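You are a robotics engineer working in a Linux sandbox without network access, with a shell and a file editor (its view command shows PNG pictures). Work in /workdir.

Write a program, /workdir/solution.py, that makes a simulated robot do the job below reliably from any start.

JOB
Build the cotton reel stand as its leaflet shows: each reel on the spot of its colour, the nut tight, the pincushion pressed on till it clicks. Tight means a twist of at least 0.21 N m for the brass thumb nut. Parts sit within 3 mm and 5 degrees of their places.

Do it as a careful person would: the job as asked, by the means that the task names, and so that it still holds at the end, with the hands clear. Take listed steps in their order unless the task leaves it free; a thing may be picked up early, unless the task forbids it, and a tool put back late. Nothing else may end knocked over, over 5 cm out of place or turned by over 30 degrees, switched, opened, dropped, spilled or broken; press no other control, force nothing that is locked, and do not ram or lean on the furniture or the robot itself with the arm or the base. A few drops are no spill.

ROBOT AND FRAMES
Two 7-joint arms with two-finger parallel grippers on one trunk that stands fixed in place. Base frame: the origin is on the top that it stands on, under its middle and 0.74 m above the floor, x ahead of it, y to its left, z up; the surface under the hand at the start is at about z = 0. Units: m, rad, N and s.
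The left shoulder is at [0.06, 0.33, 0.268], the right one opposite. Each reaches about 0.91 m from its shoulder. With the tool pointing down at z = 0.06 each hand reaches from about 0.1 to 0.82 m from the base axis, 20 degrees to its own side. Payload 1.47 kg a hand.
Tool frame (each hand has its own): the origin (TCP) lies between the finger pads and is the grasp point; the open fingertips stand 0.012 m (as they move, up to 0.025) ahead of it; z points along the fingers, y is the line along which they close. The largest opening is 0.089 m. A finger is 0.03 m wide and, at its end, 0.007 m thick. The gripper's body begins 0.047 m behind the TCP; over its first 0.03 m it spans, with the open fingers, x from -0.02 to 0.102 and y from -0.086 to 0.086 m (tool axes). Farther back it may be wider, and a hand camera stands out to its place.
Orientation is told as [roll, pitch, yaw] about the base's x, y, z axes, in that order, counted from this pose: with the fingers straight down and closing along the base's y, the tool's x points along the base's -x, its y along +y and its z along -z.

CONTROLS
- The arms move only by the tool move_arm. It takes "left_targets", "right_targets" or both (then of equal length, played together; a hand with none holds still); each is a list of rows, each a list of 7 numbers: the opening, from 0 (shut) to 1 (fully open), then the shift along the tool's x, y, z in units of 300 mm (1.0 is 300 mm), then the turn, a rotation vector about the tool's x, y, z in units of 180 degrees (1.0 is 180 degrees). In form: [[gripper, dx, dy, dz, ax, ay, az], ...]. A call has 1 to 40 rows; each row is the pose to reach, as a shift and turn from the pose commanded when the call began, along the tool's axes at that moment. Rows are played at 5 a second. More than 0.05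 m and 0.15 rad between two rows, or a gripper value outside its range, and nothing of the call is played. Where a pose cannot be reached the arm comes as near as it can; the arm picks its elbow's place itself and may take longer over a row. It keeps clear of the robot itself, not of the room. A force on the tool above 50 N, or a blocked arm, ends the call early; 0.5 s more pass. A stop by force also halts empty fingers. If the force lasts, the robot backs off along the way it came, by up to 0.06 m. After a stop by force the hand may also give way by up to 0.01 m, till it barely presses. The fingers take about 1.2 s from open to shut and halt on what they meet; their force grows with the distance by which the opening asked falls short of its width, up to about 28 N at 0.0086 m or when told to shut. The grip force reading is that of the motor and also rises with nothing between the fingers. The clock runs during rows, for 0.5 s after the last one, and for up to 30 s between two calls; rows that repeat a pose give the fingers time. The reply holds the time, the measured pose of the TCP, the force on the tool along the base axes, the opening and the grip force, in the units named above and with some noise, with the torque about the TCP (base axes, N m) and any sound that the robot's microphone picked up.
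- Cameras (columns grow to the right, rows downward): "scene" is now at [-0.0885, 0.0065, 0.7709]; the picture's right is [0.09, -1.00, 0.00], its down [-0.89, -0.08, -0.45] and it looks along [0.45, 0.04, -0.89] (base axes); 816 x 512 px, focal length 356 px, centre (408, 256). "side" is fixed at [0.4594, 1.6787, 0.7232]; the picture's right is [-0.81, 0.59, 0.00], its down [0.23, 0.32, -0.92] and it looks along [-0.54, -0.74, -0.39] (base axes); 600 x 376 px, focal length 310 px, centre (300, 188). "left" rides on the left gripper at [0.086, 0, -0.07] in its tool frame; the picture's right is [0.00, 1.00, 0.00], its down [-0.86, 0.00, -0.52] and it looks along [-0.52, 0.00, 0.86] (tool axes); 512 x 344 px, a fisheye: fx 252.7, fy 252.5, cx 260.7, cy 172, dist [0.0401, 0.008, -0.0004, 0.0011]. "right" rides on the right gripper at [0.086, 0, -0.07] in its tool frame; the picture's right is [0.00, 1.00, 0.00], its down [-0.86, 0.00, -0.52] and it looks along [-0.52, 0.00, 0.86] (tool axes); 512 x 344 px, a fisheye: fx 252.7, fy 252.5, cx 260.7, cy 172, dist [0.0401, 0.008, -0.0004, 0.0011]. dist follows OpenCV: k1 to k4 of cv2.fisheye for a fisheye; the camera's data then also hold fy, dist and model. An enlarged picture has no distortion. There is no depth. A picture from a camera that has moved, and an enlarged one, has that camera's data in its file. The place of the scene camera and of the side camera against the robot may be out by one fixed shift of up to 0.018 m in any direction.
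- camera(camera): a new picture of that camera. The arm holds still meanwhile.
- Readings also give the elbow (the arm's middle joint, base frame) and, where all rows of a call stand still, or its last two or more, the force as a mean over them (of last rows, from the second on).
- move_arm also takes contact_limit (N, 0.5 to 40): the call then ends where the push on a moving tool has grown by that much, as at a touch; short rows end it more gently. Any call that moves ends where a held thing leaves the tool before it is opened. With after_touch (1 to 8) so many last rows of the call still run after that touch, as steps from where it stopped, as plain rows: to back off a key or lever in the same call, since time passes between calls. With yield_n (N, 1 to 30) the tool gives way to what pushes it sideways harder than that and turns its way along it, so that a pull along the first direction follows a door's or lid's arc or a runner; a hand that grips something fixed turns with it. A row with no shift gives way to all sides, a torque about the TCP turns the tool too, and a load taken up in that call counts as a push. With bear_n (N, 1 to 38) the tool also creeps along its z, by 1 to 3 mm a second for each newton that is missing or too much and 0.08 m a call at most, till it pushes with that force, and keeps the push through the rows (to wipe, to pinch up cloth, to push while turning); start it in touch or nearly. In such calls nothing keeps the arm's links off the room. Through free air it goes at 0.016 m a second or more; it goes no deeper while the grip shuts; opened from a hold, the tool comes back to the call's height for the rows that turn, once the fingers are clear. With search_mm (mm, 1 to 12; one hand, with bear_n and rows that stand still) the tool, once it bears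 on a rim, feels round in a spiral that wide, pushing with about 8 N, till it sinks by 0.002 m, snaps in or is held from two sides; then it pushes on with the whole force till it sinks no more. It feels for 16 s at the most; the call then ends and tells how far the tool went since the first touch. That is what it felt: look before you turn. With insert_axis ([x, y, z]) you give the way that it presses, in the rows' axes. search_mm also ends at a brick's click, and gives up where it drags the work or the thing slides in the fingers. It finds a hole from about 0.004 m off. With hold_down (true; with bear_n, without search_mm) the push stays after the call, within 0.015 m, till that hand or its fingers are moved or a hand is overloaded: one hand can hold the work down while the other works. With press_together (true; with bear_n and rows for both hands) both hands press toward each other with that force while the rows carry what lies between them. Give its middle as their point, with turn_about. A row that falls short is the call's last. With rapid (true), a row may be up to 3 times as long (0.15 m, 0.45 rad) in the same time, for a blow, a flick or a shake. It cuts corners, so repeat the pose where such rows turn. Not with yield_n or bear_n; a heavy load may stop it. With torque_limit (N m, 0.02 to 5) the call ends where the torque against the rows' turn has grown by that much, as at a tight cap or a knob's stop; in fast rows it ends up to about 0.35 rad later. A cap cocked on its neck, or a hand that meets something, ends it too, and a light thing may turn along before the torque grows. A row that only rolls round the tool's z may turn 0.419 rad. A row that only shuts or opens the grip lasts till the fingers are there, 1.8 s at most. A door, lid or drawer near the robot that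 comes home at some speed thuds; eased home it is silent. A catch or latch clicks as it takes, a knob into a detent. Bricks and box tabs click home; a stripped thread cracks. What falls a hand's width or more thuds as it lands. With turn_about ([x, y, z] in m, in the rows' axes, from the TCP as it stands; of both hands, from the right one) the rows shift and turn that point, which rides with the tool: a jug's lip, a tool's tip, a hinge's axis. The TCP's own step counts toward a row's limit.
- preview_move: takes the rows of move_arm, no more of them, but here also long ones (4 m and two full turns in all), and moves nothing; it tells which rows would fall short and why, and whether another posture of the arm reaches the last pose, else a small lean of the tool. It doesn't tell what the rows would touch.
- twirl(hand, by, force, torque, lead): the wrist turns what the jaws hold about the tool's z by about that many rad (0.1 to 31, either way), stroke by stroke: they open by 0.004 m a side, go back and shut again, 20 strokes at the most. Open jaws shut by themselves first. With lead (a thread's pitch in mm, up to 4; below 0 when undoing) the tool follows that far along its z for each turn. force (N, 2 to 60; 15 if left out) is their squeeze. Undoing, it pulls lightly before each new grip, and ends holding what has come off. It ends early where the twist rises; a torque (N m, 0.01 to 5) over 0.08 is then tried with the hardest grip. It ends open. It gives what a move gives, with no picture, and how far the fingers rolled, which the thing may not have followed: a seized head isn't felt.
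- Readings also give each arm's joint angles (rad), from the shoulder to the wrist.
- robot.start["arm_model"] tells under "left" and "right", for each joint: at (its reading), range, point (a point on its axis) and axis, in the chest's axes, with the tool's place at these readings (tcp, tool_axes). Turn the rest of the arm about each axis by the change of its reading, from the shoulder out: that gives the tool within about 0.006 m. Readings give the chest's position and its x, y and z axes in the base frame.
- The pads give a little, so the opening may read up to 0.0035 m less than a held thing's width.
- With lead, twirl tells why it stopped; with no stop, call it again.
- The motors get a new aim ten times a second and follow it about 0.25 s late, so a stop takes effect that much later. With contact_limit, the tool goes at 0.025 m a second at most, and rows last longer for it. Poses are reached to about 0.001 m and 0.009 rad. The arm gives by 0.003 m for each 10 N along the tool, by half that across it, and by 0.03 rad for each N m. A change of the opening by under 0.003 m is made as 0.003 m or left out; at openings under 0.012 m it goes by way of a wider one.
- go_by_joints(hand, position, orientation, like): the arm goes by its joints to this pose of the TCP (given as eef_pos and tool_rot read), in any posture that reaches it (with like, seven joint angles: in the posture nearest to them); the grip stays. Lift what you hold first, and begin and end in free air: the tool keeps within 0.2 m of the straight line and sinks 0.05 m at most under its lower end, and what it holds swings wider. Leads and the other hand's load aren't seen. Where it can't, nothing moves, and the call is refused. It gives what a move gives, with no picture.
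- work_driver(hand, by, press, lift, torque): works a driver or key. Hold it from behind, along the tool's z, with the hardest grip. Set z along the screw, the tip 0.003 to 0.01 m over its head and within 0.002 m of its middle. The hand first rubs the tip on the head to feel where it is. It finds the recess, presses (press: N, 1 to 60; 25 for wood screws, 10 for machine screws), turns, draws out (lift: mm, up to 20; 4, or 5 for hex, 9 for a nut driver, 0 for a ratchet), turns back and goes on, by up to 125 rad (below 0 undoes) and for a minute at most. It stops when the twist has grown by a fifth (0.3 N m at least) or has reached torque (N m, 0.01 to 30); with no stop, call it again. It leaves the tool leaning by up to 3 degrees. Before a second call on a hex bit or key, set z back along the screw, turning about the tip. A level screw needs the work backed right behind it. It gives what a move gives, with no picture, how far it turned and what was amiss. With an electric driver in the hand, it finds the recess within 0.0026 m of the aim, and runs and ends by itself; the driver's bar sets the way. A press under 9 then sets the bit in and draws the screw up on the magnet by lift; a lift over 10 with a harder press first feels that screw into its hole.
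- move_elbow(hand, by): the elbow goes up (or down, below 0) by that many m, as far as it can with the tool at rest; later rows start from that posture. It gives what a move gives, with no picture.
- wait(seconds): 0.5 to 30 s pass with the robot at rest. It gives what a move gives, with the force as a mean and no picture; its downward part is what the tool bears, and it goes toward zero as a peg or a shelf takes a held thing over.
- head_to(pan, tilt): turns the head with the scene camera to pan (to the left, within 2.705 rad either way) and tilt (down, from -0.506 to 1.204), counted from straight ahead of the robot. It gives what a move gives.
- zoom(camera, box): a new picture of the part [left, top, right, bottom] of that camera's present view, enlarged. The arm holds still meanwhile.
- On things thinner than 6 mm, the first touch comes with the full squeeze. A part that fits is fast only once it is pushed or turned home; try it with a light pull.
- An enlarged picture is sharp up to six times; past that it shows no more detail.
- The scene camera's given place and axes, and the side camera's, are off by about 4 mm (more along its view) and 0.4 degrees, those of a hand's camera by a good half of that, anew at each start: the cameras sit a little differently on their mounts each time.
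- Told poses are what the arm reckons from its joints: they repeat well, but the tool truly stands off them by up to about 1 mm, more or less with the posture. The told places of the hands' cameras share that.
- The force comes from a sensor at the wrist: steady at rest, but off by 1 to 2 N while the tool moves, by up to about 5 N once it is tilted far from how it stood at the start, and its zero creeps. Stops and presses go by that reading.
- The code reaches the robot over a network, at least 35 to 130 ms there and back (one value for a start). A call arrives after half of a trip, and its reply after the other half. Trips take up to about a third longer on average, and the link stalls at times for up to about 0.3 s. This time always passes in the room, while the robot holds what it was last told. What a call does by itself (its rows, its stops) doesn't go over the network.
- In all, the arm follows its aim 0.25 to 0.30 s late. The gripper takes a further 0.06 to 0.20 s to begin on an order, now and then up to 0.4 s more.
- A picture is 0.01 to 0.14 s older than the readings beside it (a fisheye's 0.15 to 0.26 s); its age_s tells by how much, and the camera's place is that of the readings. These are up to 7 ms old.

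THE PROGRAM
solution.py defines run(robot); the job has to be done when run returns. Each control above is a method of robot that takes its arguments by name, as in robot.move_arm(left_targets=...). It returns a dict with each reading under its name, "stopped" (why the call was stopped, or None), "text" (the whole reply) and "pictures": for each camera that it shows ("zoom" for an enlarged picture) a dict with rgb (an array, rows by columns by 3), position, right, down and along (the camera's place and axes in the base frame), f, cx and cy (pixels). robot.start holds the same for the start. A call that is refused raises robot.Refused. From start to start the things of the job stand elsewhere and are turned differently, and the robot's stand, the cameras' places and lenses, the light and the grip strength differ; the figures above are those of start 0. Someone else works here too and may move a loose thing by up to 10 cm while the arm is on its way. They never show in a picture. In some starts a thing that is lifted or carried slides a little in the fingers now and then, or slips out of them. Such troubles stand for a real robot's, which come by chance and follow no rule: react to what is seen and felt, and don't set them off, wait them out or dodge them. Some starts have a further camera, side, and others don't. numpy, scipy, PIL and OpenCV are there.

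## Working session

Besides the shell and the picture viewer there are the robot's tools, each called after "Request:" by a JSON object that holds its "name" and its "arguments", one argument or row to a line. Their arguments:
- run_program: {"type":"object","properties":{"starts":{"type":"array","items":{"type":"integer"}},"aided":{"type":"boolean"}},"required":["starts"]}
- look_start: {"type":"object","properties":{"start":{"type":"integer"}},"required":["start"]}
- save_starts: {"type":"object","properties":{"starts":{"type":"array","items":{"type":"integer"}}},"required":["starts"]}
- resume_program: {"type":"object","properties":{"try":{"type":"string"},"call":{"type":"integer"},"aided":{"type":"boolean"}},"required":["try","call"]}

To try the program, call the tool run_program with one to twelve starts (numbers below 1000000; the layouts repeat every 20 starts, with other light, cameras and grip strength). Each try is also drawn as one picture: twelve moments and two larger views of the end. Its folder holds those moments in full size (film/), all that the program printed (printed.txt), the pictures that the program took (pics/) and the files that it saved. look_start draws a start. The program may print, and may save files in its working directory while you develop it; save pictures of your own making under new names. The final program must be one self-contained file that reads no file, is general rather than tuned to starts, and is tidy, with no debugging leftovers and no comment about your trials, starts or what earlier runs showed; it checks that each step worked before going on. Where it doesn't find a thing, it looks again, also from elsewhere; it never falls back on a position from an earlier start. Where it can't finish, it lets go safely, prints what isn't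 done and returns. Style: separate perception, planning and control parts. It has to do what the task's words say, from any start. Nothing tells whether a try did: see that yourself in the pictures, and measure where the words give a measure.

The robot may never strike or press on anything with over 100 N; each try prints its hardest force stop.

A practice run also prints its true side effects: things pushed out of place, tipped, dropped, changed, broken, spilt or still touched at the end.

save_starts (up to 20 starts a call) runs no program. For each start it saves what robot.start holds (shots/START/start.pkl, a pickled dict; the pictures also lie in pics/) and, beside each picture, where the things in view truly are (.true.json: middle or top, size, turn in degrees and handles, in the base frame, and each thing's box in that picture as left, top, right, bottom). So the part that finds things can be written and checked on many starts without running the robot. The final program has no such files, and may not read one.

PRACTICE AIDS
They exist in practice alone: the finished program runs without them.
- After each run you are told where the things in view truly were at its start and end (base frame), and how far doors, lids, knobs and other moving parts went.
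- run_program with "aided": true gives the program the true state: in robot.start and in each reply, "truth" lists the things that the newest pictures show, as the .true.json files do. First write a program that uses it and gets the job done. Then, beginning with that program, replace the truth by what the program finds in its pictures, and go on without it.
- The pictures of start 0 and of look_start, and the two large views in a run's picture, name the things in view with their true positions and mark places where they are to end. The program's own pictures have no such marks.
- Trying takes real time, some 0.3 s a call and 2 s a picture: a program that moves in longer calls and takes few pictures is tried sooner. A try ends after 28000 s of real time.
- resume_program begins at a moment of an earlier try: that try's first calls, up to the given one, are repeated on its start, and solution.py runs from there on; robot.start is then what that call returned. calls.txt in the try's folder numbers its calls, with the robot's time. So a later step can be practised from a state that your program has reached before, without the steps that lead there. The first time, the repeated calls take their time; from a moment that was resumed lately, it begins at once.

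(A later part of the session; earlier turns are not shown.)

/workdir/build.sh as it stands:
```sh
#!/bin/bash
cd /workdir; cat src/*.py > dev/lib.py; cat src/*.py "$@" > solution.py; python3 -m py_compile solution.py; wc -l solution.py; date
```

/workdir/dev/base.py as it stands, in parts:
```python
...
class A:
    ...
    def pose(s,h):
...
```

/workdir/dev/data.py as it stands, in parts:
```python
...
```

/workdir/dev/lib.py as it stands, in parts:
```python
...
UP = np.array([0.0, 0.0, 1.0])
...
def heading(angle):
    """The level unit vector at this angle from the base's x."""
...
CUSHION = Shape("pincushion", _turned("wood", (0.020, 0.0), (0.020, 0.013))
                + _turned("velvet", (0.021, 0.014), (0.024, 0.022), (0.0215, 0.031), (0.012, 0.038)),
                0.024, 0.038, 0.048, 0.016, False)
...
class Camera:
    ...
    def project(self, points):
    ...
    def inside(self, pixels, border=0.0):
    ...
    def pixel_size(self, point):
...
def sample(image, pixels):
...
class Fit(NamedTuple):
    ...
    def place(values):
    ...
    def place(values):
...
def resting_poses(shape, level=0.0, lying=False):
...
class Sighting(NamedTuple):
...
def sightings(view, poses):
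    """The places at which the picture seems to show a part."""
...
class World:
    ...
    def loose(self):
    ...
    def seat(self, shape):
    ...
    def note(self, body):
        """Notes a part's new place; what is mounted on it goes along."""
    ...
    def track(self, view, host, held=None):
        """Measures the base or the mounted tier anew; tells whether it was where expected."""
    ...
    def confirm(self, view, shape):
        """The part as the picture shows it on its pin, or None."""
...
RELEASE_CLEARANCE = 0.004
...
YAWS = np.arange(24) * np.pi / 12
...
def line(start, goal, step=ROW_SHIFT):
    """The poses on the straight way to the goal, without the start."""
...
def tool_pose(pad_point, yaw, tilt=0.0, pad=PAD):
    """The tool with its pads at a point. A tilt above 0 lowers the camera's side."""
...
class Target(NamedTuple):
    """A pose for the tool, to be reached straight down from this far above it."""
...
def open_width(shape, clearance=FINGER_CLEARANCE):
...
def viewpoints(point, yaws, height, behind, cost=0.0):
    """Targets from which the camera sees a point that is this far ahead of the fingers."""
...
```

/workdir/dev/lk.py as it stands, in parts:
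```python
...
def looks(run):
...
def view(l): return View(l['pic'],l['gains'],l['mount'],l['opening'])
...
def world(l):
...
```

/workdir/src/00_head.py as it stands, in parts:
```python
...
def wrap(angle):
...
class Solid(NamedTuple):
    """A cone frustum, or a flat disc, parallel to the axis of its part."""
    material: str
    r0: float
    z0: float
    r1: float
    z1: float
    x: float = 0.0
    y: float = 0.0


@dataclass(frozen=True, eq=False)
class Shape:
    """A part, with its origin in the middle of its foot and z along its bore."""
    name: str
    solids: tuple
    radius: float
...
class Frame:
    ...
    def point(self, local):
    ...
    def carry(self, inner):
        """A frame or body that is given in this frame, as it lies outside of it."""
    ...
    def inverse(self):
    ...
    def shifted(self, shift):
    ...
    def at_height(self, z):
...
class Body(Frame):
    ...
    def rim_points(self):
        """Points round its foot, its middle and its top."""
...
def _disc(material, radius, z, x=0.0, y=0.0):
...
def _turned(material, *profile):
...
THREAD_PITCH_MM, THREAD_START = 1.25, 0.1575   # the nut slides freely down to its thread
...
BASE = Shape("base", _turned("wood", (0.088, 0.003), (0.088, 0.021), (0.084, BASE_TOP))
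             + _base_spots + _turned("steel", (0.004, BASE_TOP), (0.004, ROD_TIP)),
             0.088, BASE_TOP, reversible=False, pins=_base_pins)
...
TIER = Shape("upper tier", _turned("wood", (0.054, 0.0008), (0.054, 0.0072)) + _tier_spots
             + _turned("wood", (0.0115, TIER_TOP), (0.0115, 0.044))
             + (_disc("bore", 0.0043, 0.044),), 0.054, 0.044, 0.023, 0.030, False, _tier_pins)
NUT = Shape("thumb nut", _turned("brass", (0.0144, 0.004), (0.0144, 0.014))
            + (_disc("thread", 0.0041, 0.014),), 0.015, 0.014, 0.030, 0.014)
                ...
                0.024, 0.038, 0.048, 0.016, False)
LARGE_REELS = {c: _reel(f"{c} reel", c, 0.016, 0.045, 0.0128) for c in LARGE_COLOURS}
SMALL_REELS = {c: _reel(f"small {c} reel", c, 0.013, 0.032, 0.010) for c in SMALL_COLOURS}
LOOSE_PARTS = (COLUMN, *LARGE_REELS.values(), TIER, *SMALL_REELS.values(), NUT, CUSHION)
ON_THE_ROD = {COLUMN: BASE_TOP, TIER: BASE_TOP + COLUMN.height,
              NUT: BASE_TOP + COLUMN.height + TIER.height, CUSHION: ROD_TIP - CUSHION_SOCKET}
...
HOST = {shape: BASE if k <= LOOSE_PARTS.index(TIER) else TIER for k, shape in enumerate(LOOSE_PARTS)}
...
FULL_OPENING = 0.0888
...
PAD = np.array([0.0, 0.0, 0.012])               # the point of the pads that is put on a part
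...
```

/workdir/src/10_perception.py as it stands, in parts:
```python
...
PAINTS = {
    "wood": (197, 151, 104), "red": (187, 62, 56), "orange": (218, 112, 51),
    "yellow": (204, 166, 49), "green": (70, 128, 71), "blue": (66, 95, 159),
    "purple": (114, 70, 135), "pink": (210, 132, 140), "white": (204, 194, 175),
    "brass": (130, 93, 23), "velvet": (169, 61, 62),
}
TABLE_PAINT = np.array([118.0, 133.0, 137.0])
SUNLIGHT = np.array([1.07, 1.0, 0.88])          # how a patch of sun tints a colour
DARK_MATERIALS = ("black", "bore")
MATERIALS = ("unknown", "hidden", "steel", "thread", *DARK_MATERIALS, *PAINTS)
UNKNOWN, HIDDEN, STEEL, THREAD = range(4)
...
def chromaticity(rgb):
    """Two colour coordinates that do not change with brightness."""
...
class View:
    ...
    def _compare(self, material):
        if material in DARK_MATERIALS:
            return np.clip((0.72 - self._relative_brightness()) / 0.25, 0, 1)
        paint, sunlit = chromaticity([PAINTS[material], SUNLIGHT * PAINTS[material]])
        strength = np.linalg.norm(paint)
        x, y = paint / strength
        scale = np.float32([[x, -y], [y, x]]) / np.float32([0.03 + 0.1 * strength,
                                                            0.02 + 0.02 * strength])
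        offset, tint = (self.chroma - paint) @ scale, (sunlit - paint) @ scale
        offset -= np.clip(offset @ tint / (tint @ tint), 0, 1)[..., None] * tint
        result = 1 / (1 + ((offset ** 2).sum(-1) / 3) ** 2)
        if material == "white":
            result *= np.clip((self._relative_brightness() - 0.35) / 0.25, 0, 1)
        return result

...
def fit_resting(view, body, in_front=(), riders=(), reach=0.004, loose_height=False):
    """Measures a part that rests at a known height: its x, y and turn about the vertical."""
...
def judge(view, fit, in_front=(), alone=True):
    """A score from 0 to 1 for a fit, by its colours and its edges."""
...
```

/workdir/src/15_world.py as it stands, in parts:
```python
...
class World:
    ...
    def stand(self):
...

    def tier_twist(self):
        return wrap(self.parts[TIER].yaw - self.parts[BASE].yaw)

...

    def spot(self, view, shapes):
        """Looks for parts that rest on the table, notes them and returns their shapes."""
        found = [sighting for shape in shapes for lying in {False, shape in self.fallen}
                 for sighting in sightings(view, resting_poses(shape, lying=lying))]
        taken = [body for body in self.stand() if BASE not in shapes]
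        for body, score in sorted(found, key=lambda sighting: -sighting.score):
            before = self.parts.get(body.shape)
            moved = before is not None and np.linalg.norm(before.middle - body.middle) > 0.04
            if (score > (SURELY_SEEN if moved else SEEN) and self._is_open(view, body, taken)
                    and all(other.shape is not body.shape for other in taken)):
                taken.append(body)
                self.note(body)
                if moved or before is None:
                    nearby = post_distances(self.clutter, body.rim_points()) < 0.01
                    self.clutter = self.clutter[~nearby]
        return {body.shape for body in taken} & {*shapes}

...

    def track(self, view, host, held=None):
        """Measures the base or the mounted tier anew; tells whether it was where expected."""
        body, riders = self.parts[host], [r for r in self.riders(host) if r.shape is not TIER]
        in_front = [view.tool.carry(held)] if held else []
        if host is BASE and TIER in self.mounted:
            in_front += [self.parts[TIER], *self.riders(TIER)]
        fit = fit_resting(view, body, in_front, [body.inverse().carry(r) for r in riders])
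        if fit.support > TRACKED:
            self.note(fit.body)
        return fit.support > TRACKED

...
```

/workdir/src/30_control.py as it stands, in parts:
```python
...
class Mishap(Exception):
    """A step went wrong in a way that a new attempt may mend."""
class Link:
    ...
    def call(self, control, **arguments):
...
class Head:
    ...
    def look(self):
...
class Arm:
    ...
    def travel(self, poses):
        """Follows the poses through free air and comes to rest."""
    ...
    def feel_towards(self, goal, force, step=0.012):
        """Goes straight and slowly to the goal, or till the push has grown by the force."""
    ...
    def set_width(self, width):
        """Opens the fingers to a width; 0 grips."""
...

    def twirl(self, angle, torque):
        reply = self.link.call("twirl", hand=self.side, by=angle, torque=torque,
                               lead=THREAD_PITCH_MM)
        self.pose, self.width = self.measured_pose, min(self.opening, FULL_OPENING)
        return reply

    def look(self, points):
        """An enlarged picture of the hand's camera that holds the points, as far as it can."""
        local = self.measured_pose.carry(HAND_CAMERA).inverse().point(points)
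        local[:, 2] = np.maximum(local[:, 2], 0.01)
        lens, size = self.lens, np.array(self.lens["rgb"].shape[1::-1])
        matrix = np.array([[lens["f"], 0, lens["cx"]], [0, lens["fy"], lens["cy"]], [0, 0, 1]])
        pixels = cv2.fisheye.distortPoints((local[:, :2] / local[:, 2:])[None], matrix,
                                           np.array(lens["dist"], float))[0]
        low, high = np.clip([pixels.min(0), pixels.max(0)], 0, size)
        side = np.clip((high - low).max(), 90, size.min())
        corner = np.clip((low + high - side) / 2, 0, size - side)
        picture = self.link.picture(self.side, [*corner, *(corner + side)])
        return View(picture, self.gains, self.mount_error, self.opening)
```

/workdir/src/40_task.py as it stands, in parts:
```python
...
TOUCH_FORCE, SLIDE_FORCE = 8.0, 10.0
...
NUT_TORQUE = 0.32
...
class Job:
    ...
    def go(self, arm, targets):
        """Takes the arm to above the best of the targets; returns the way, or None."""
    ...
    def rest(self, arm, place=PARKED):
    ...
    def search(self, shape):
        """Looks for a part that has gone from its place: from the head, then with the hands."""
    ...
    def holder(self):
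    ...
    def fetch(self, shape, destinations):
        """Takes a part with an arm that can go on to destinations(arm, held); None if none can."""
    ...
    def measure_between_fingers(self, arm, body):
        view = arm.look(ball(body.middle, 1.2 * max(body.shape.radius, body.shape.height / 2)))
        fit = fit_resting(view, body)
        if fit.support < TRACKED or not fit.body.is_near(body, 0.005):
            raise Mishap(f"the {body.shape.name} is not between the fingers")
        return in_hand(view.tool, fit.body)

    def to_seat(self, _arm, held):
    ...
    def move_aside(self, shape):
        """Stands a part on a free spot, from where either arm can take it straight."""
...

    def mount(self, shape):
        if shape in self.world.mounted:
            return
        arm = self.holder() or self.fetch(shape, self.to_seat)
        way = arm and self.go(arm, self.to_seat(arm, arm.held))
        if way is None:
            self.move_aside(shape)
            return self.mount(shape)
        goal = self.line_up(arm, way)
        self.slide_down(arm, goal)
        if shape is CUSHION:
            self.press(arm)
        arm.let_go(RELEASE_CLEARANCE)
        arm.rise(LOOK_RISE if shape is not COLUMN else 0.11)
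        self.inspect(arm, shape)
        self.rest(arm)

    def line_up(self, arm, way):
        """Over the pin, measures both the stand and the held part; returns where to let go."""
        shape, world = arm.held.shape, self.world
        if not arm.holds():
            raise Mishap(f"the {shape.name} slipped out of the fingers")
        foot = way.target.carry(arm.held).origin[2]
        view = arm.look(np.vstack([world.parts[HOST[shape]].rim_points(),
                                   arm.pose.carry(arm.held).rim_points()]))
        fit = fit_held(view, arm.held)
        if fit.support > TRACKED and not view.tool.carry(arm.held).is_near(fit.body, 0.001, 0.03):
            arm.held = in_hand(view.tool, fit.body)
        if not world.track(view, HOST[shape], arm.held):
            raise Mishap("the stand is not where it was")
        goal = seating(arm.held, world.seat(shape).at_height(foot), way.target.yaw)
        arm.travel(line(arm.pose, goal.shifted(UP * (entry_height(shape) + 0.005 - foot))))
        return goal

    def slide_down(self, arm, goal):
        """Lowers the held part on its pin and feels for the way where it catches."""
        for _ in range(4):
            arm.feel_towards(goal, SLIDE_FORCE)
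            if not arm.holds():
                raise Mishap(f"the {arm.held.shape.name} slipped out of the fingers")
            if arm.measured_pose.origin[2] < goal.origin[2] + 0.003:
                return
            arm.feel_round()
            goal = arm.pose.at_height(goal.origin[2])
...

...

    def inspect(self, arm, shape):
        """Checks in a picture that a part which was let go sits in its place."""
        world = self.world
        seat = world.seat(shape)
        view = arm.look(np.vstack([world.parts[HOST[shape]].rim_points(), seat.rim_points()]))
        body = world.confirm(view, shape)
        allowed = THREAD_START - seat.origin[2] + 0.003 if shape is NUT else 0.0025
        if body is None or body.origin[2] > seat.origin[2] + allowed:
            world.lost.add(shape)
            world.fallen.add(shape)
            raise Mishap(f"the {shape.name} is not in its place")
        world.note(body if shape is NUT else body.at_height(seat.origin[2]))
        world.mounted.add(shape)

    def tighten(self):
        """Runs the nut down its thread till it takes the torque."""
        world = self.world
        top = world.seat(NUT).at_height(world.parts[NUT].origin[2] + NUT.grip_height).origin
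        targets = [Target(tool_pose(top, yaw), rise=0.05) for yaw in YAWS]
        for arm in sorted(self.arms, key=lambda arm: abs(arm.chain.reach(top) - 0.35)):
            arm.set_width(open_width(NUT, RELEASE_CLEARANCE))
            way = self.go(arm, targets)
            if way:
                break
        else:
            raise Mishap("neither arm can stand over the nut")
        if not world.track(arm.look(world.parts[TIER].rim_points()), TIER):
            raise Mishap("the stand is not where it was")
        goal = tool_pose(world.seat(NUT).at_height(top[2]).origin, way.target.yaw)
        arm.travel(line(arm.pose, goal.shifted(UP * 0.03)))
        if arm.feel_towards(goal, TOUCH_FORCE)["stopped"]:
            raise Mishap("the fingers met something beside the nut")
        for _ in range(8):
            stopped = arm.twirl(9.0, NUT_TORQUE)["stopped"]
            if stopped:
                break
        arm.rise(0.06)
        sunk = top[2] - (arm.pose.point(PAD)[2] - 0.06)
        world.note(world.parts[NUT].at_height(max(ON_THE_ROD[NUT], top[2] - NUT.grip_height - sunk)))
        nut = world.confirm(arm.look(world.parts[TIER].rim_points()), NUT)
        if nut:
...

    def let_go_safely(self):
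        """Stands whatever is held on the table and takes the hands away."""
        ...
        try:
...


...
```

View /tmp/m.png

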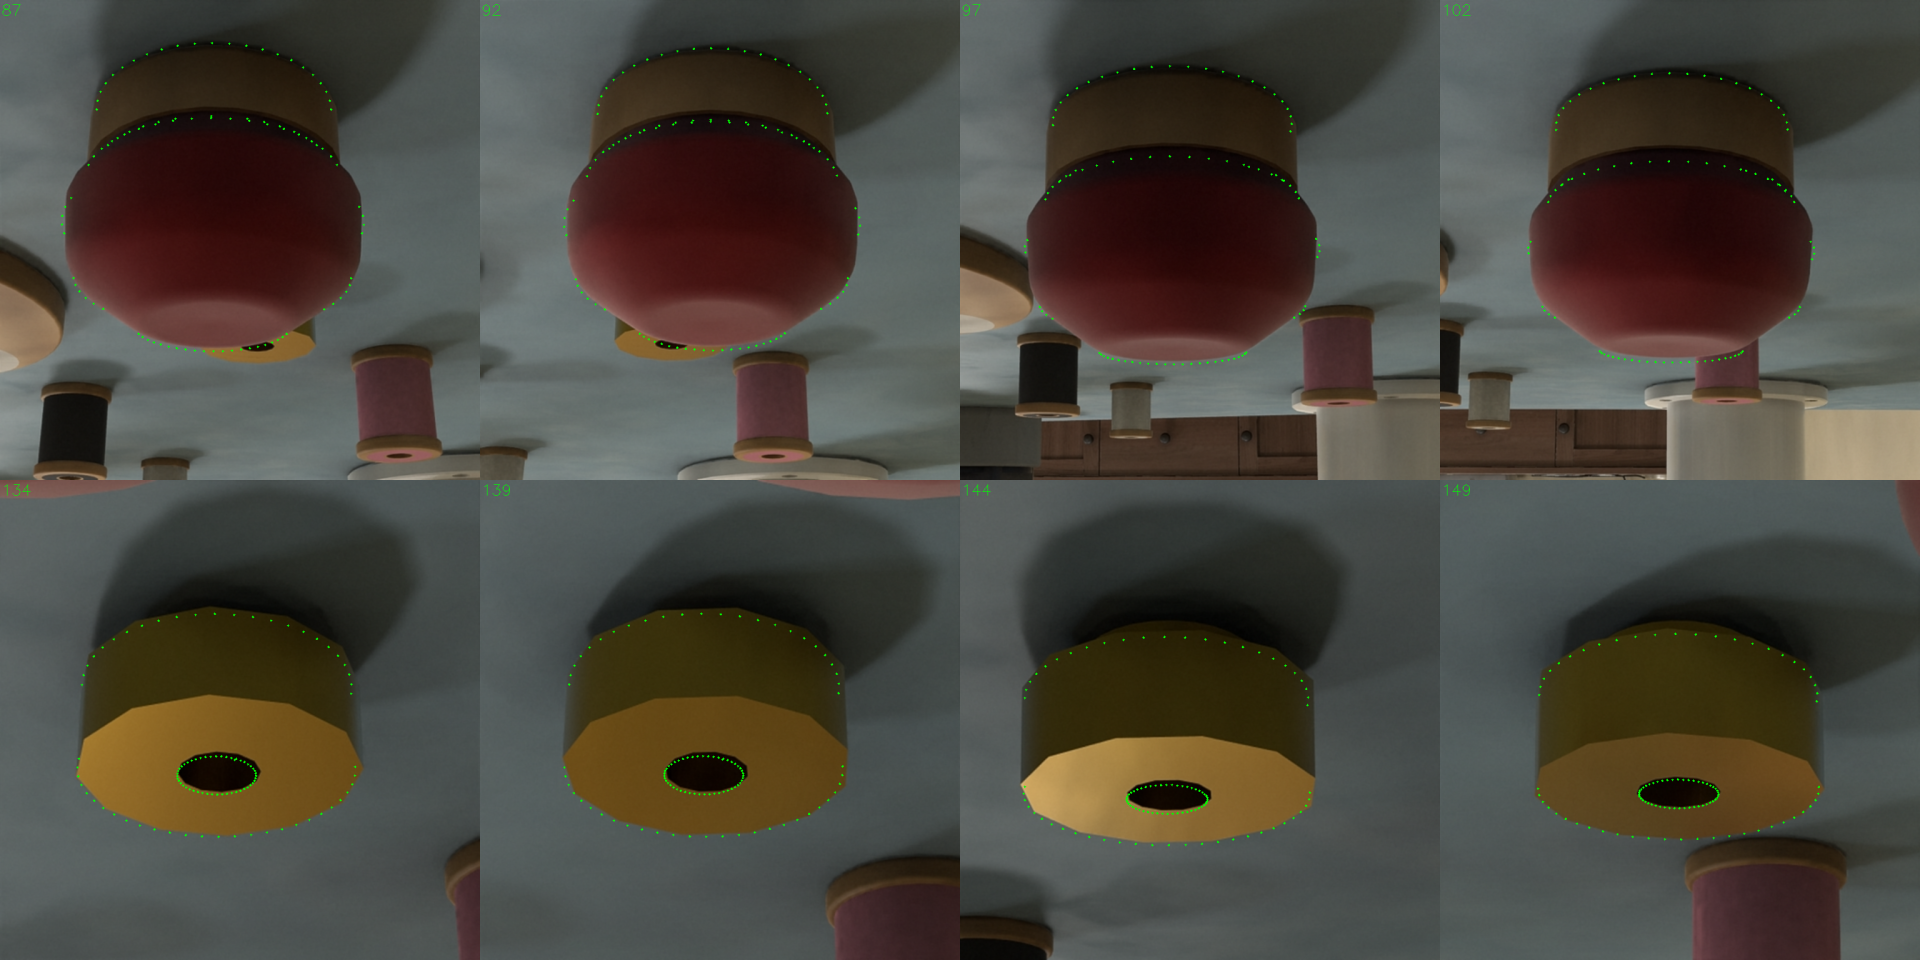

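```bash
cd /workdir/dev; cat > t_prof.py <<'EOF'
from data import *
V=[]
for k,run in enumerate(('015_start7','015_start17')):
    for l in looks(run):
        if l['tag']!='_build': continue
        v=view(l); W=world(l)
        if np.linalg.norm((W.parts[CUSHION].origin-v.tool.origin)[:2])<.02 and v.camera.pixel_size(W.parts[CUSHION].middle)<.00025: V.append((k,v,W.parts[CUSHION].origin))
O=[next(o for k,v,o in V[::-1] if k==j) for j in (0,1)]
print(len(V))
R=np.array([heading(a) for a in np.arange(240)*np.pi/120]); D=np.array([heading(a)[:2] for a in np.arange(72)*np.pi/36])
p=np.array([20.5,1.,20.5,12.,20.,12.,23.8,19.,22.5,29.,11.,37.5,0,0,0,0])
def rings(p,k,idx): return np.vstack([R*p[2*i]/1e3+UP*p[2*i+1]/1e3 for i in idx])+O[k]+[p[12+2*k]/1e3,p[13+2*k]/1e3,0]
def sup(p,k,v,idx):
    u=v.camera.project(rings(p,k,idx)); j=(u@D.T).argmax(0); return u[j],j//240
for it,reach in enumerate((.0015,.001,.0007,.0005)):
    obs=[]
    for k,v,_ in V:
        px=v.camera.pixel_size(O[k]+UP*.02)
        for idx in ((0,1,2,3,4,5),(2,3,4,5)):
            u,j=sup(p,k,v,idx); off=np.arange(-reach/px-1,reach/px+1,.5)
            c=sample(v.log,u[:,None]+off[:,None]*D[:,None]); st=c[:,4:]-c[:,:-4]; g=np.linalg.norm(st-.6*st.mean(2,keepdims=True),axis=2)
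            o=off[g.argmax(1)+2]; ok=v.camera.inside(u,12)&(g.max(1)>.04)
            obs.append((k,v,idx,(u*D).sum(1)+o,ok,px))
    p0=p.copy()
    def res(p): return np.concatenate([(((sup(p,k,v,idx)[0]*D).sum(1)-h)*px*1e3)[ok] for k,v,idx,h,ok,px in obs]+[.1*(p-p0)])
    r=least_squares(res,p,loss='cauchy',f_scale=.15,diff_step=None,x_scale=1); p=r.x
    print(p.round(2),np.median(abs(r.fun)).round(3))
EOF
python t_prof.py
```

```text
23
[20.4  -0.23 20.5  12.   20.69 11.26 23.8  18.15 22.58 28.68 12.01 36.93 -0.5   0.03  0.75 -0.19] 0.125
[20.36 -0.34 20.5  12.   20.9  11.44 23.8  18.15 22.59 28.63 12.58 36.82 -0.51  0.04  0.76 -0.19] 0.127
[20.36 -0.32 20.5  12.   20.88 11.43 23.8  18.2  22.6  28.61 12.66 36.83 -0.51  0.04  0.77 -0.2 ] 0.131
[20.34 -0.36 20.5  12.   20.9  11.44 23.8  18.21 22.6  28.61 12.74 36.81 -0.5   0.04  0.76 -0.19] 0.123
```

```bash
cd /workdir && python - <<'EOF'
p='src/00_head.py'; s=open(p).read()
old=s[s.index('NUT = Shape('):s.index('LARGE_REELS =')]
new='''NUT = Shape("thumb nut", _turned("brass", (0.0146, 0.004), (0.0146, 0.014))
            + (_disc("thread", 0.0043, 0.014),), 0.015, 0.014, 0.030, 0.014)
CUSHION = Shape("pincushion", _turned("wood", (0.0204, 0.0), (0.0204, 0.0117))
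                + _turned("velvet", (0.0208, 0.0117), (0.0238, 0.0184), (0.0226, 0.0288),
                          (0.0122, 0.0372)), 0.024, 0.038, 0.048, 0.016, False)
'''
s=s.replace(old,new); open(p,'w').write(s)
p='src/10_perception.py'; s=open(p).read()
s=s.replace('''SUNLIGHT = np.array([1.07, 1.0, 0.88])          # how a patch of sun tints a colour
''','''SUNLIGHT = np.array([1.07, 1.0, 0.88])          # how a patch of sun tints a colour
SHEEN = np.array([0.62, 1.0, 1.0])              # velvet looks greyer at its outline
''')
s=s.replace('''        paint, sunlit = chromaticity([PAINTS[material], SUNLIGHT * PAINTS[material]])
''','''        light = SHEEN if material == "velvet" else SUNLIGHT
        paint, tinted = chromaticity([PAINTS[material], light * PAINTS[material]])
''').replace("(sunlit - paint) @ scale","(tinted - paint) @ scale")
open(p,'w').write(s)
EOF
./build.sh dev/log.py; cd dev; cat > /tmp/v.py <<'EOF'
import sys; sys.path.insert(0,'/workdir/dev')
from data import *
for run in ('015_start7','015_start17','013_start13'):
    print(run)
    for l in looks(run):
        if l['tag']=='_build' or l['n'] in (421,424,434):
            v=view(l); W=world(l)
            sh=min((CUSHION,NUT),key=lambda s:np.linalg.norm((W.parts[s].origin-v.tool.origin)[:2]))
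            f=fit_resting(v,W.parts[sh]); 
            print(l['n'],sh.name[:5],round(v.tool.axes[2,2],1),'px',round(v.camera.pixel_size(f.body.middle)*1e3,2),(f.body.origin[:2]*1000).round(1),'sup',round(f.support,2),'score',round(judge(v,f).score,2),end=' | ' if l['n']%2 else '\n')
    print()
EOF
python /tmp/v.py
cat > t_conf.py <<'EOF'
from data import *
for run in sys.argv[1:]:
    order=list(LOOSE_PARTS)
    for l in looks(run):
        if l['tag'] not in('inspect','tighten'): continue
        v=view(l); W=world(l); sh=W.loose()[0] if l['tag']=='inspect' else NUT
        out=[]
        for tr in (0,1):
            if tr:
                if sh not in W.mounted: W.note(W.seat(sh).at_height(THREAD_START) if sh is NUT else W.seat(sh)); W.mounted.add(sh)
                h0=W.parts[HOST[sh]].origin; ok=W.track(v,HOST[sh]); out.append(((W.parts[HOST[sh]].origin-h0)[:2]*1e3).round(1) if ok else 'lost')
            b=W.confirm(v,sh); out.append(b and round((b.origin[2]-W.seat(sh).origin[2])*1e3,1))
        print(l['n'],l['tag'][:4],sh.name,*out)
EOF
sed -i '1a import sys' t_conf.py; python t_conf.py 013_start13 013_start0
```

```text
2046 solution.py
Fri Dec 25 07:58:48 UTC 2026
015_start7
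63 pincu -1.0 px 0.24 [ 436.1 -293. ] sup 0.96 score 0.86 | 64 pincu -1.0 px 0.16 [ 436.1 -292.9] sup 0.98 score 0.88
69 pincu -1.0 px 0.25 [ 436.2 -293.2] sup 0.96 score 0.86 | 70 pincu -1.0 px 0.16 [ 436.2 -293.1] sup 0.97 score 0.88
75 pincu -1.0 px 0.24 [ 436.2 -293.2] sup 0.99 score 0.88 | 76 pincu -1.0 px 0.15 [ 436.2 -293.1] sup 0.99 score 0.88
81 pincu -1.0 px 0.25 [ 436. -293.] sup 0.99 score 0.88 | 82 pincu -1.0 px 0.15 [ 436.1 -293. ] sup 0.99 score 0.89
87 pincu -0.8 px 0.15 [ 435.4 -292.8] sup 0.88 score 0.79 | 92 pincu -0.8 px 0.16 [ 435.6 -293.1] sup 0.87 score 0.8
97 pincu -0.6 px 0.16 [ 435.3 -292.5] sup 0.88 score 0.74 | 102 pincu -0.6 px 0.16 [ 436.  -292.9] sup 0.97 score 0.82
110 thumb -1.0 px 0.24 [ 352.9 -281.1] sup 0.82 score 0.91
111 thumb -1.0 px 0.15 [ 353. -281.] sup 0.81 score 0.91 | 116 thumb -1.0 px 0.25 [ 353.2 -281.1] sup 0.81 score 0.91
117 thumb -1.0 px 0.15 [ 353.2 -281. ] sup 0.8 score 0.9 | 122 thumb -1.0 px 0.24 [ 353.1 -281.2] sup 0.87 score 0.92
123 thumb -1.0 px 0.12 [ 353.2 -281.2] sup 0.86 score 0.91 | 128 thumb -1.0 px 0.25 [ 353.4 -281.1] sup 0.86 score 0.92
129 thumb -1.0 px 0.12 [ 353.3 -281.1] sup 0.85 score 0.91 | 134 thumb -0.8 px 0.1 [ 354.  -281.6] sup 0.9 score 0.88
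139 thumb -0.8 px 0.1 [ 354.1 -281.4] sup 0.91 score 0.88 | 144 thumb -0.6 px 0.09 [ 354.2 -281.9] sup 0.79 score 0.75
149 thumb -0.6 px 0.1 [ 353.9 -281. ] sup 0.9 score 0.8 | 
015_start17
64 pincu -1.0 px 0.25 [ 338.5 -111.1] sup 0.94 score 0.89
65 pincu -1.0 px 0.16 [ 338.4 -111.1] sup 0.97 score 0.91 | 71 pincu -1.0 px 0.24 [ 338.7 -111.2] sup 0.92 score 0.89 | 72 pincu -1.0 px 0.16 [ 338.7 -111.1] sup 0.96 score 0.91
77 pincu -1.0 px 0.25 [ 338.8 -111. ] sup 0.99 score 0.92 | 78 pincu -1.0 px 0.15 [ 338.8 -111. ] sup 0.99 score 0.92
83 pincu -1.0 px 0.24 [ 338.2 -110.9] sup 1.0 score 0.93 | 84 pincu -1.0 px 0.15 [ 338.3 -110.9] sup 1.0 score 0.93
90 pincu -0.8 px 0.16 [ 338.4 -111.2] sup 0.94 score 0.9
95 pincu -0.8 px 0.15 [ 338.4 -111. ] sup 0.95 score 0.91 | 100 pincu -0.6 px 0.16 [ 338.5 -111.1] sup 0.91 score 0.85
105 pincu -0.6 px 0.15 [ 338.1 -110.9] sup 0.98 score 0.91 | 116 thumb -1.0 px 0.21 [ 371.5 -287.1] sup 0.81 score 0.9
117 thumb -1.0 px 0.15 [ 371.4 -287.1] sup 0.79 score 0.89 | 122 thumb -1.0 px 0.25 [ 371.5 -286.8] sup 0.79 score 0.89
123 thumb -1.0 px 0.15 [ 371.3 -286.9] sup 0.8 score 0.9 | 128 thumb -1.0 px 0.24 [ 371.4 -286.9] sup 0.83 score 0.9
129 thumb -1.0 px 0.12 [ 371.3 -286.9] sup 0.85 score 0.91 | 134 thumb -1.0 px 0.25 [ 371.5 -287. ] sup 0.81 score 0.9
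135 thumb -1.0 px 0.12 [ 371.5 -286.9] sup 0.81 score 0.89 | 140 thumb -0.8 px 0.1 [ 372.  -286.5] sup 0.91 score 0.87
145 thumb -0.8 px 0.1 [ 372.4 -286.3] sup 0.9 score 0.87 | 150 thumb -0.6 px 0.1 [ 372.2 -286.7] sup 0.88 score 0.8
155 thumb -0.6 px 0.1 [ 371.8 -286.5] sup 0.85 score 0.77 | 
013_start13
421 pincu -1.0 px 0.59 [ 537.9 -270.4] sup 0.91 score 0.87 | 424 pincu -1.0 px 0.12 [ 537.9 -271.1] sup 0.8 score 0.81
434 pincu -1.0 px 0.12 [ 538.  -270.5] sup 0.76 score 0.78

81 insp column -3.4 [0.  0.1] -3.7
106 insp red reel -0.0 [0.1 0. ] -0.0
139 insp orange reel 0.1 [-0.   0.2] 0.1
162 insp yellow reel -0.1 [-0.1  0.2] -0.0
186 insp green reel 0.3 [-0.3  0.1] 0.2
213 insp blue reel 0.0 [-0.  -0.4] 0.0
241 insp purple reel 0.2 [ 0.2 -0.1] 0.3
265 insp upper tier -0.7 [ 0.2 -0.2] -0.7
287 insp small white reel 0.0 [ 0.2 -0.7] -0.0
314 insp small black reel -0.3 [ 0.1 -0.1] -0.3
341 insp small pink reel -0.1 [-0.2 -0.1] -0.1
365 insp thumb nut 7.3 [0.  0.3] 7.3
375 tigh thumb nut 7.3 [ 0.1 -0.3] 7.4
384 tigh thumb nut 0.6 [0.1 0.4] 0.7
394 tigh thumb nut 0.1 [-0.1 -0.1] 0.0
399 tigh thumb nut 0.5 [-0.2  0.4] 0.6
409 tigh thumb nut -0.1 [0.4 0.3] 0.1
414 tigh thumb nut -1.1 [ 0. -0.] -1.2
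76 insp column -1.1 [-0.  -0.1] -1.0
106 insp red reel 0.3 [-0.  -0.6] 0.2
136 insp orange reel 0.7 [ 0.1 -0.3] 0.7
163 insp yellow reel -0.6 [ 0.1 -0.6] -0.3
187 insp green reel 0.5 [-0.2 -0.2] 0.4
212 insp blue reel -0.5 [ 0.1 -0.1] -0.4
239 insp purple reel 0.5 [-0.  -0.1] 0.5
268 insp upper tier -0.6 [ 0.1 -0.1] -0.7
296 insp small white reel -0.2 [ 0.1 -0.5] -0.2
323 insp small black reel -0.4 [ 0.5 -0. ] -0.2
```

```bash
cd /workdir && python - <<'EOF'
p='src/15_world.py'; s=open(p).read()
s=s.replace('''    def tier_twist(self):''','''    def stand_shape(self):
        """The base and all that is mounted on it, as one shape."""
        inner = [self.parts[BASE].inverse().carry(self.parts[shape]) for shape in self.mounted]
        return replace(BASE, solids=BASE.solids + tuple(
            solid.placed(body) for body in inner for solid in body.shape.solids))

    def tier_twist(self):''')
old=s[s.index('    def spot(self, view, shapes):'):s.index('            before = self.parts.get(body.shape)')]
new='''    def spot(self, view, shapes):
        """Looks for parts that rest on the table, notes them and returns their shapes."""
        found = [Sighting(replace(body, shape=shape), score)
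                 for shape in shapes for lying in {False, shape in self.fallen}
                 for body, score in sightings(view, resting_poses(
                     self.stand_shape() if shape is BASE else shape, lying=lying))]
        taken = [body for body in self.stand() if BASE not in shapes]
        for body, score in sorted(found, key=lambda sighting: -sighting.score):
'''
s=s.replace(old,new)
open(p,'w').write(s)
p='src/00_head.py'; s=open(p).read()
s=s.replace('''    y: float = 0.0

''','''    y: float = 0.0

    def placed(self, frame):
        """The solid of an upright part that stands at this frame."""
        x, y, rise = frame.point([self.x, self.y, 0.0])
        return self._replace(z0=self.z0 + rise, z1=self.z1 + rise, x=x, y=y)

''',1)
open(p,'w').write(s)

p='src/40_task.py'; s=open(p).read()
s=s.replace("1.2 * max(body.shape.radius, body.shape.height / 2)","1.5 * max(body.shape.radius, body.shape.height / 2)")
old=s[s.index('    def mount(self, shape):'):s.index('        goal = self.line_up(arm, way)')]
new='''    def bring(self, shape):
        """Takes a part to above its pin, if need be by way of a free spot; returns arm and way."""
        for relayed in (False, True):
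            arm = self.holder() or self.fetch(shape, self.to_seat)
            way = arm and self.go(arm, self.to_seat(arm, arm.held))
            if way:
                return arm, way
            if not relayed:
                self.move_aside(shape)
        raise Mishap(f"neither arm can bring the {shape.name} to its place")

    def mount(self, shape):
        if shape in self.world.mounted:
            return
        if BASE in self.world.lost:
            self.search(BASE)
        arm, way = self.bring(shape)
'''
s=s.replace(old,new)
s=s.replace('''        if not world.track(view, HOST[shape], arm.held):
            raise Mishap("the stand is not where it was")
''','''        self.track(view, HOST[shape], arm.held)
''')
s=s.replace('''    def slide_down(self, arm, goal):''','''    def track(self, view, host, held=None):
        """Makes sure that the stand is where it was, and measures it anew."""
        if not self.world.track(view, host, held):
            if not self.world.spot(view, [BASE]):
                self.world.lost.add(BASE)
            raise Mishap("the stand is not where it was")

    def slide_down(self, arm, goal):''')
old=s[s.index('    def inspect(self, arm, shape):'):s.index('    def let_go_safely(self):')]
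new='''    def inspect(self, arm, shape):
        """A part on its pin as the hand sees it, from where it is or from other sides; or None."""
        world = self.world
        seat = world.seat(shape)
        points = np.vstack([world.parts[HOST[shape]].rim_points(), seat.rim_points()])
        for yaws in (None, *np.split(YAWS, 3)):
            if yaws is None or self.go(arm, viewpoints(seat.origin, yaws, 0.26, 0.03)):
                body = world.confirm(arm.look(points), shape)
                if body:
                    return body
        return None

    def check_place(self, arm, shape):
        """Checks in a picture that a part which was let go sits in its place."""
        world, body = self.world, self.inspect(arm, shape)
        height = THREAD_START if shape is NUT else world.seat(shape).origin[2]
        if body is None or body.origin[2] > height + 0.003:
            world.lost.add(shape)
            world.fallen.add(shape)
            raise Mishap(f"the {shape.name} is not in its place")
        world.note(body if shape is NUT else body.at_height(height))
        world.mounted.add(shape)

    def tighten(self):
        """Runs the nut down its thread till it takes the torque."""
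        world = self.world
        if BASE in world.lost:
            self.search(BASE)
        height = world.parts[NUT].origin[2] + NUT.grip_height
        top = world.seat(NUT).at_height(height).origin
        for arm in sorted(self.arms, key=lambda arm: abs(arm.chain.reach(top) - 0.35)):
            arm.set_width(open_width(NUT, RELEASE_CLEARANCE))
            way = self.go(arm, [Target(tool_pose(top, yaw), rise=0.05) for yaw in YAWS])
            if way:
                break
        else:
            raise Mishap("neither arm can stand over the nut")
        self.track(arm.look(world.parts[TIER].rim_points()), TIER)
        goal = tool_pose(world.seat(NUT).at_height(height).origin, way.target.yaw)
        arm.travel(line(arm.pose, goal.shifted(UP * 0.03)))
        if arm.feel_towards(goal, TOUCH_FORCE)["stopped"]:
            raise Mishap("the fingers met something beside the nut")
        took_torque = arm.screw_down(NUT_TORQUE)
        world.note(world.seat(NUT).at_height(max(
            ON_THE_ROD[NUT], arm.pose.point(PAD)[2] - NUT.grip_height - 0.001)))
        arm.rise(0.06)
        nut = self.inspect(arm, NUT)
        if nut:
            world.note(nut)
        if not (took_torque and nut and nut.origin[2] < ON_THE_ROD[NUT] + 0.003):
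            raise Mishap("the nut is not tight yet")
        self.tight = True
        self.rest(arm)

'''
s=s.replace(old,new)
s=s.replace("        self.inspect(arm, shape)\n        self.rest(arm)","        self.check_place(arm, shape)\n        self.rest(arm)")
open(p,'w').write(s)
p='src/30_control.py'; s=open(p).read()
old=s[s.index('    def twirl(self, angle, torque):'):s.index('    def look(self, points):')]
new='''    def screw_down(self, torque):
        """Turns a nut along its thread; tells whether it came to take the torque."""
        for _ in range(8):
            stopped = self.link.call("twirl", hand=self.side, by=9.0, torque=torque,
                                     lead=THREAD_PITCH_MM)["stopped"]
            self.pose, self.width = self.measured_pose, min(self.opening, FULL_OPENING)
            if stopped:
                return "torque asked" in stopped
        return False

'''
s=s.replace(old,new)
open(p,'w').write(s)
EOF
./build.sh dev/log.py; cd dev; cat > /tmp/v.py <<'EOF'
import sys; sys.path.insert(0,'/workdir/dev')
from data import *
import time
for l in looks('013_start13'):
    if l['tag'] in('line_up',):
        v=view(l); W=world(l); b=W.parts[BASE]; t0=time.time()
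        S=sightings(v,resting_poses(W.stand_shape()))
        print(l['n'],len(W.mounted),[(round(x.score,2),((x.body.origin-b.origin)[:2]*1e3).round(1),round(np.degrees(wrap(x.body.yaw-b.yaw)),1)) for x in S[:2]],round(time.time()-t0,1))
EOF
python /tmp/v.py
```

```text
2085 solution.py
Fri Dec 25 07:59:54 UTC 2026
76 0 [(0.68, array([-0.7,  0.6]), np.float64(-0.0))] 0.3
101 1 [(0.85, array([-0.1, -0.1]), np.float64(0.0)), (0.18, array([ -80. , -174.3]), np.float64(144.2))] 0.6
134 2 [(0.48, array([-0.1,  0.1]), np.float64(0.0))] 0.3
157 3 [(0.81, array([ 0.2, -0.3]), np.float64(-0.1)), (0.03, array([218.4,  59. ]), np.float64(68.5))] 0.9
181 4 [(0.3, array([1.7, 5.1]), np.float64(4.0)), (0.12, array([-48. , 187.5]), np.float64(-135.8))] 1.0
208 5 [(0.43, array([-4.3,  1. ]), np.float64(-4.0))] 0.9
236 6 [(0.2, array([-5. , -8.4]), np.float64(-7.2))] 0.9
260 7 [(0.11, array([-4.3, 14.5]), np.float64(-6.0))] 1.2
282 8 [(0.15, array([-24.4,   2.1]), np.float64(5.1))] 0.7
309 9 [(0.17, array([-15. ,  -0.5]), np.float64(-11.8)), (0.09, array([ 91.8, 101.2]), np.float64(141.5))] 1.4
336 10 [(0.6, array([-0.5,  0.5]), np.float64(-0.1))] 0.5
360 11 [(0.24, array([-2. , -8.7]), np.float64(-14.4))] 1.2
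```

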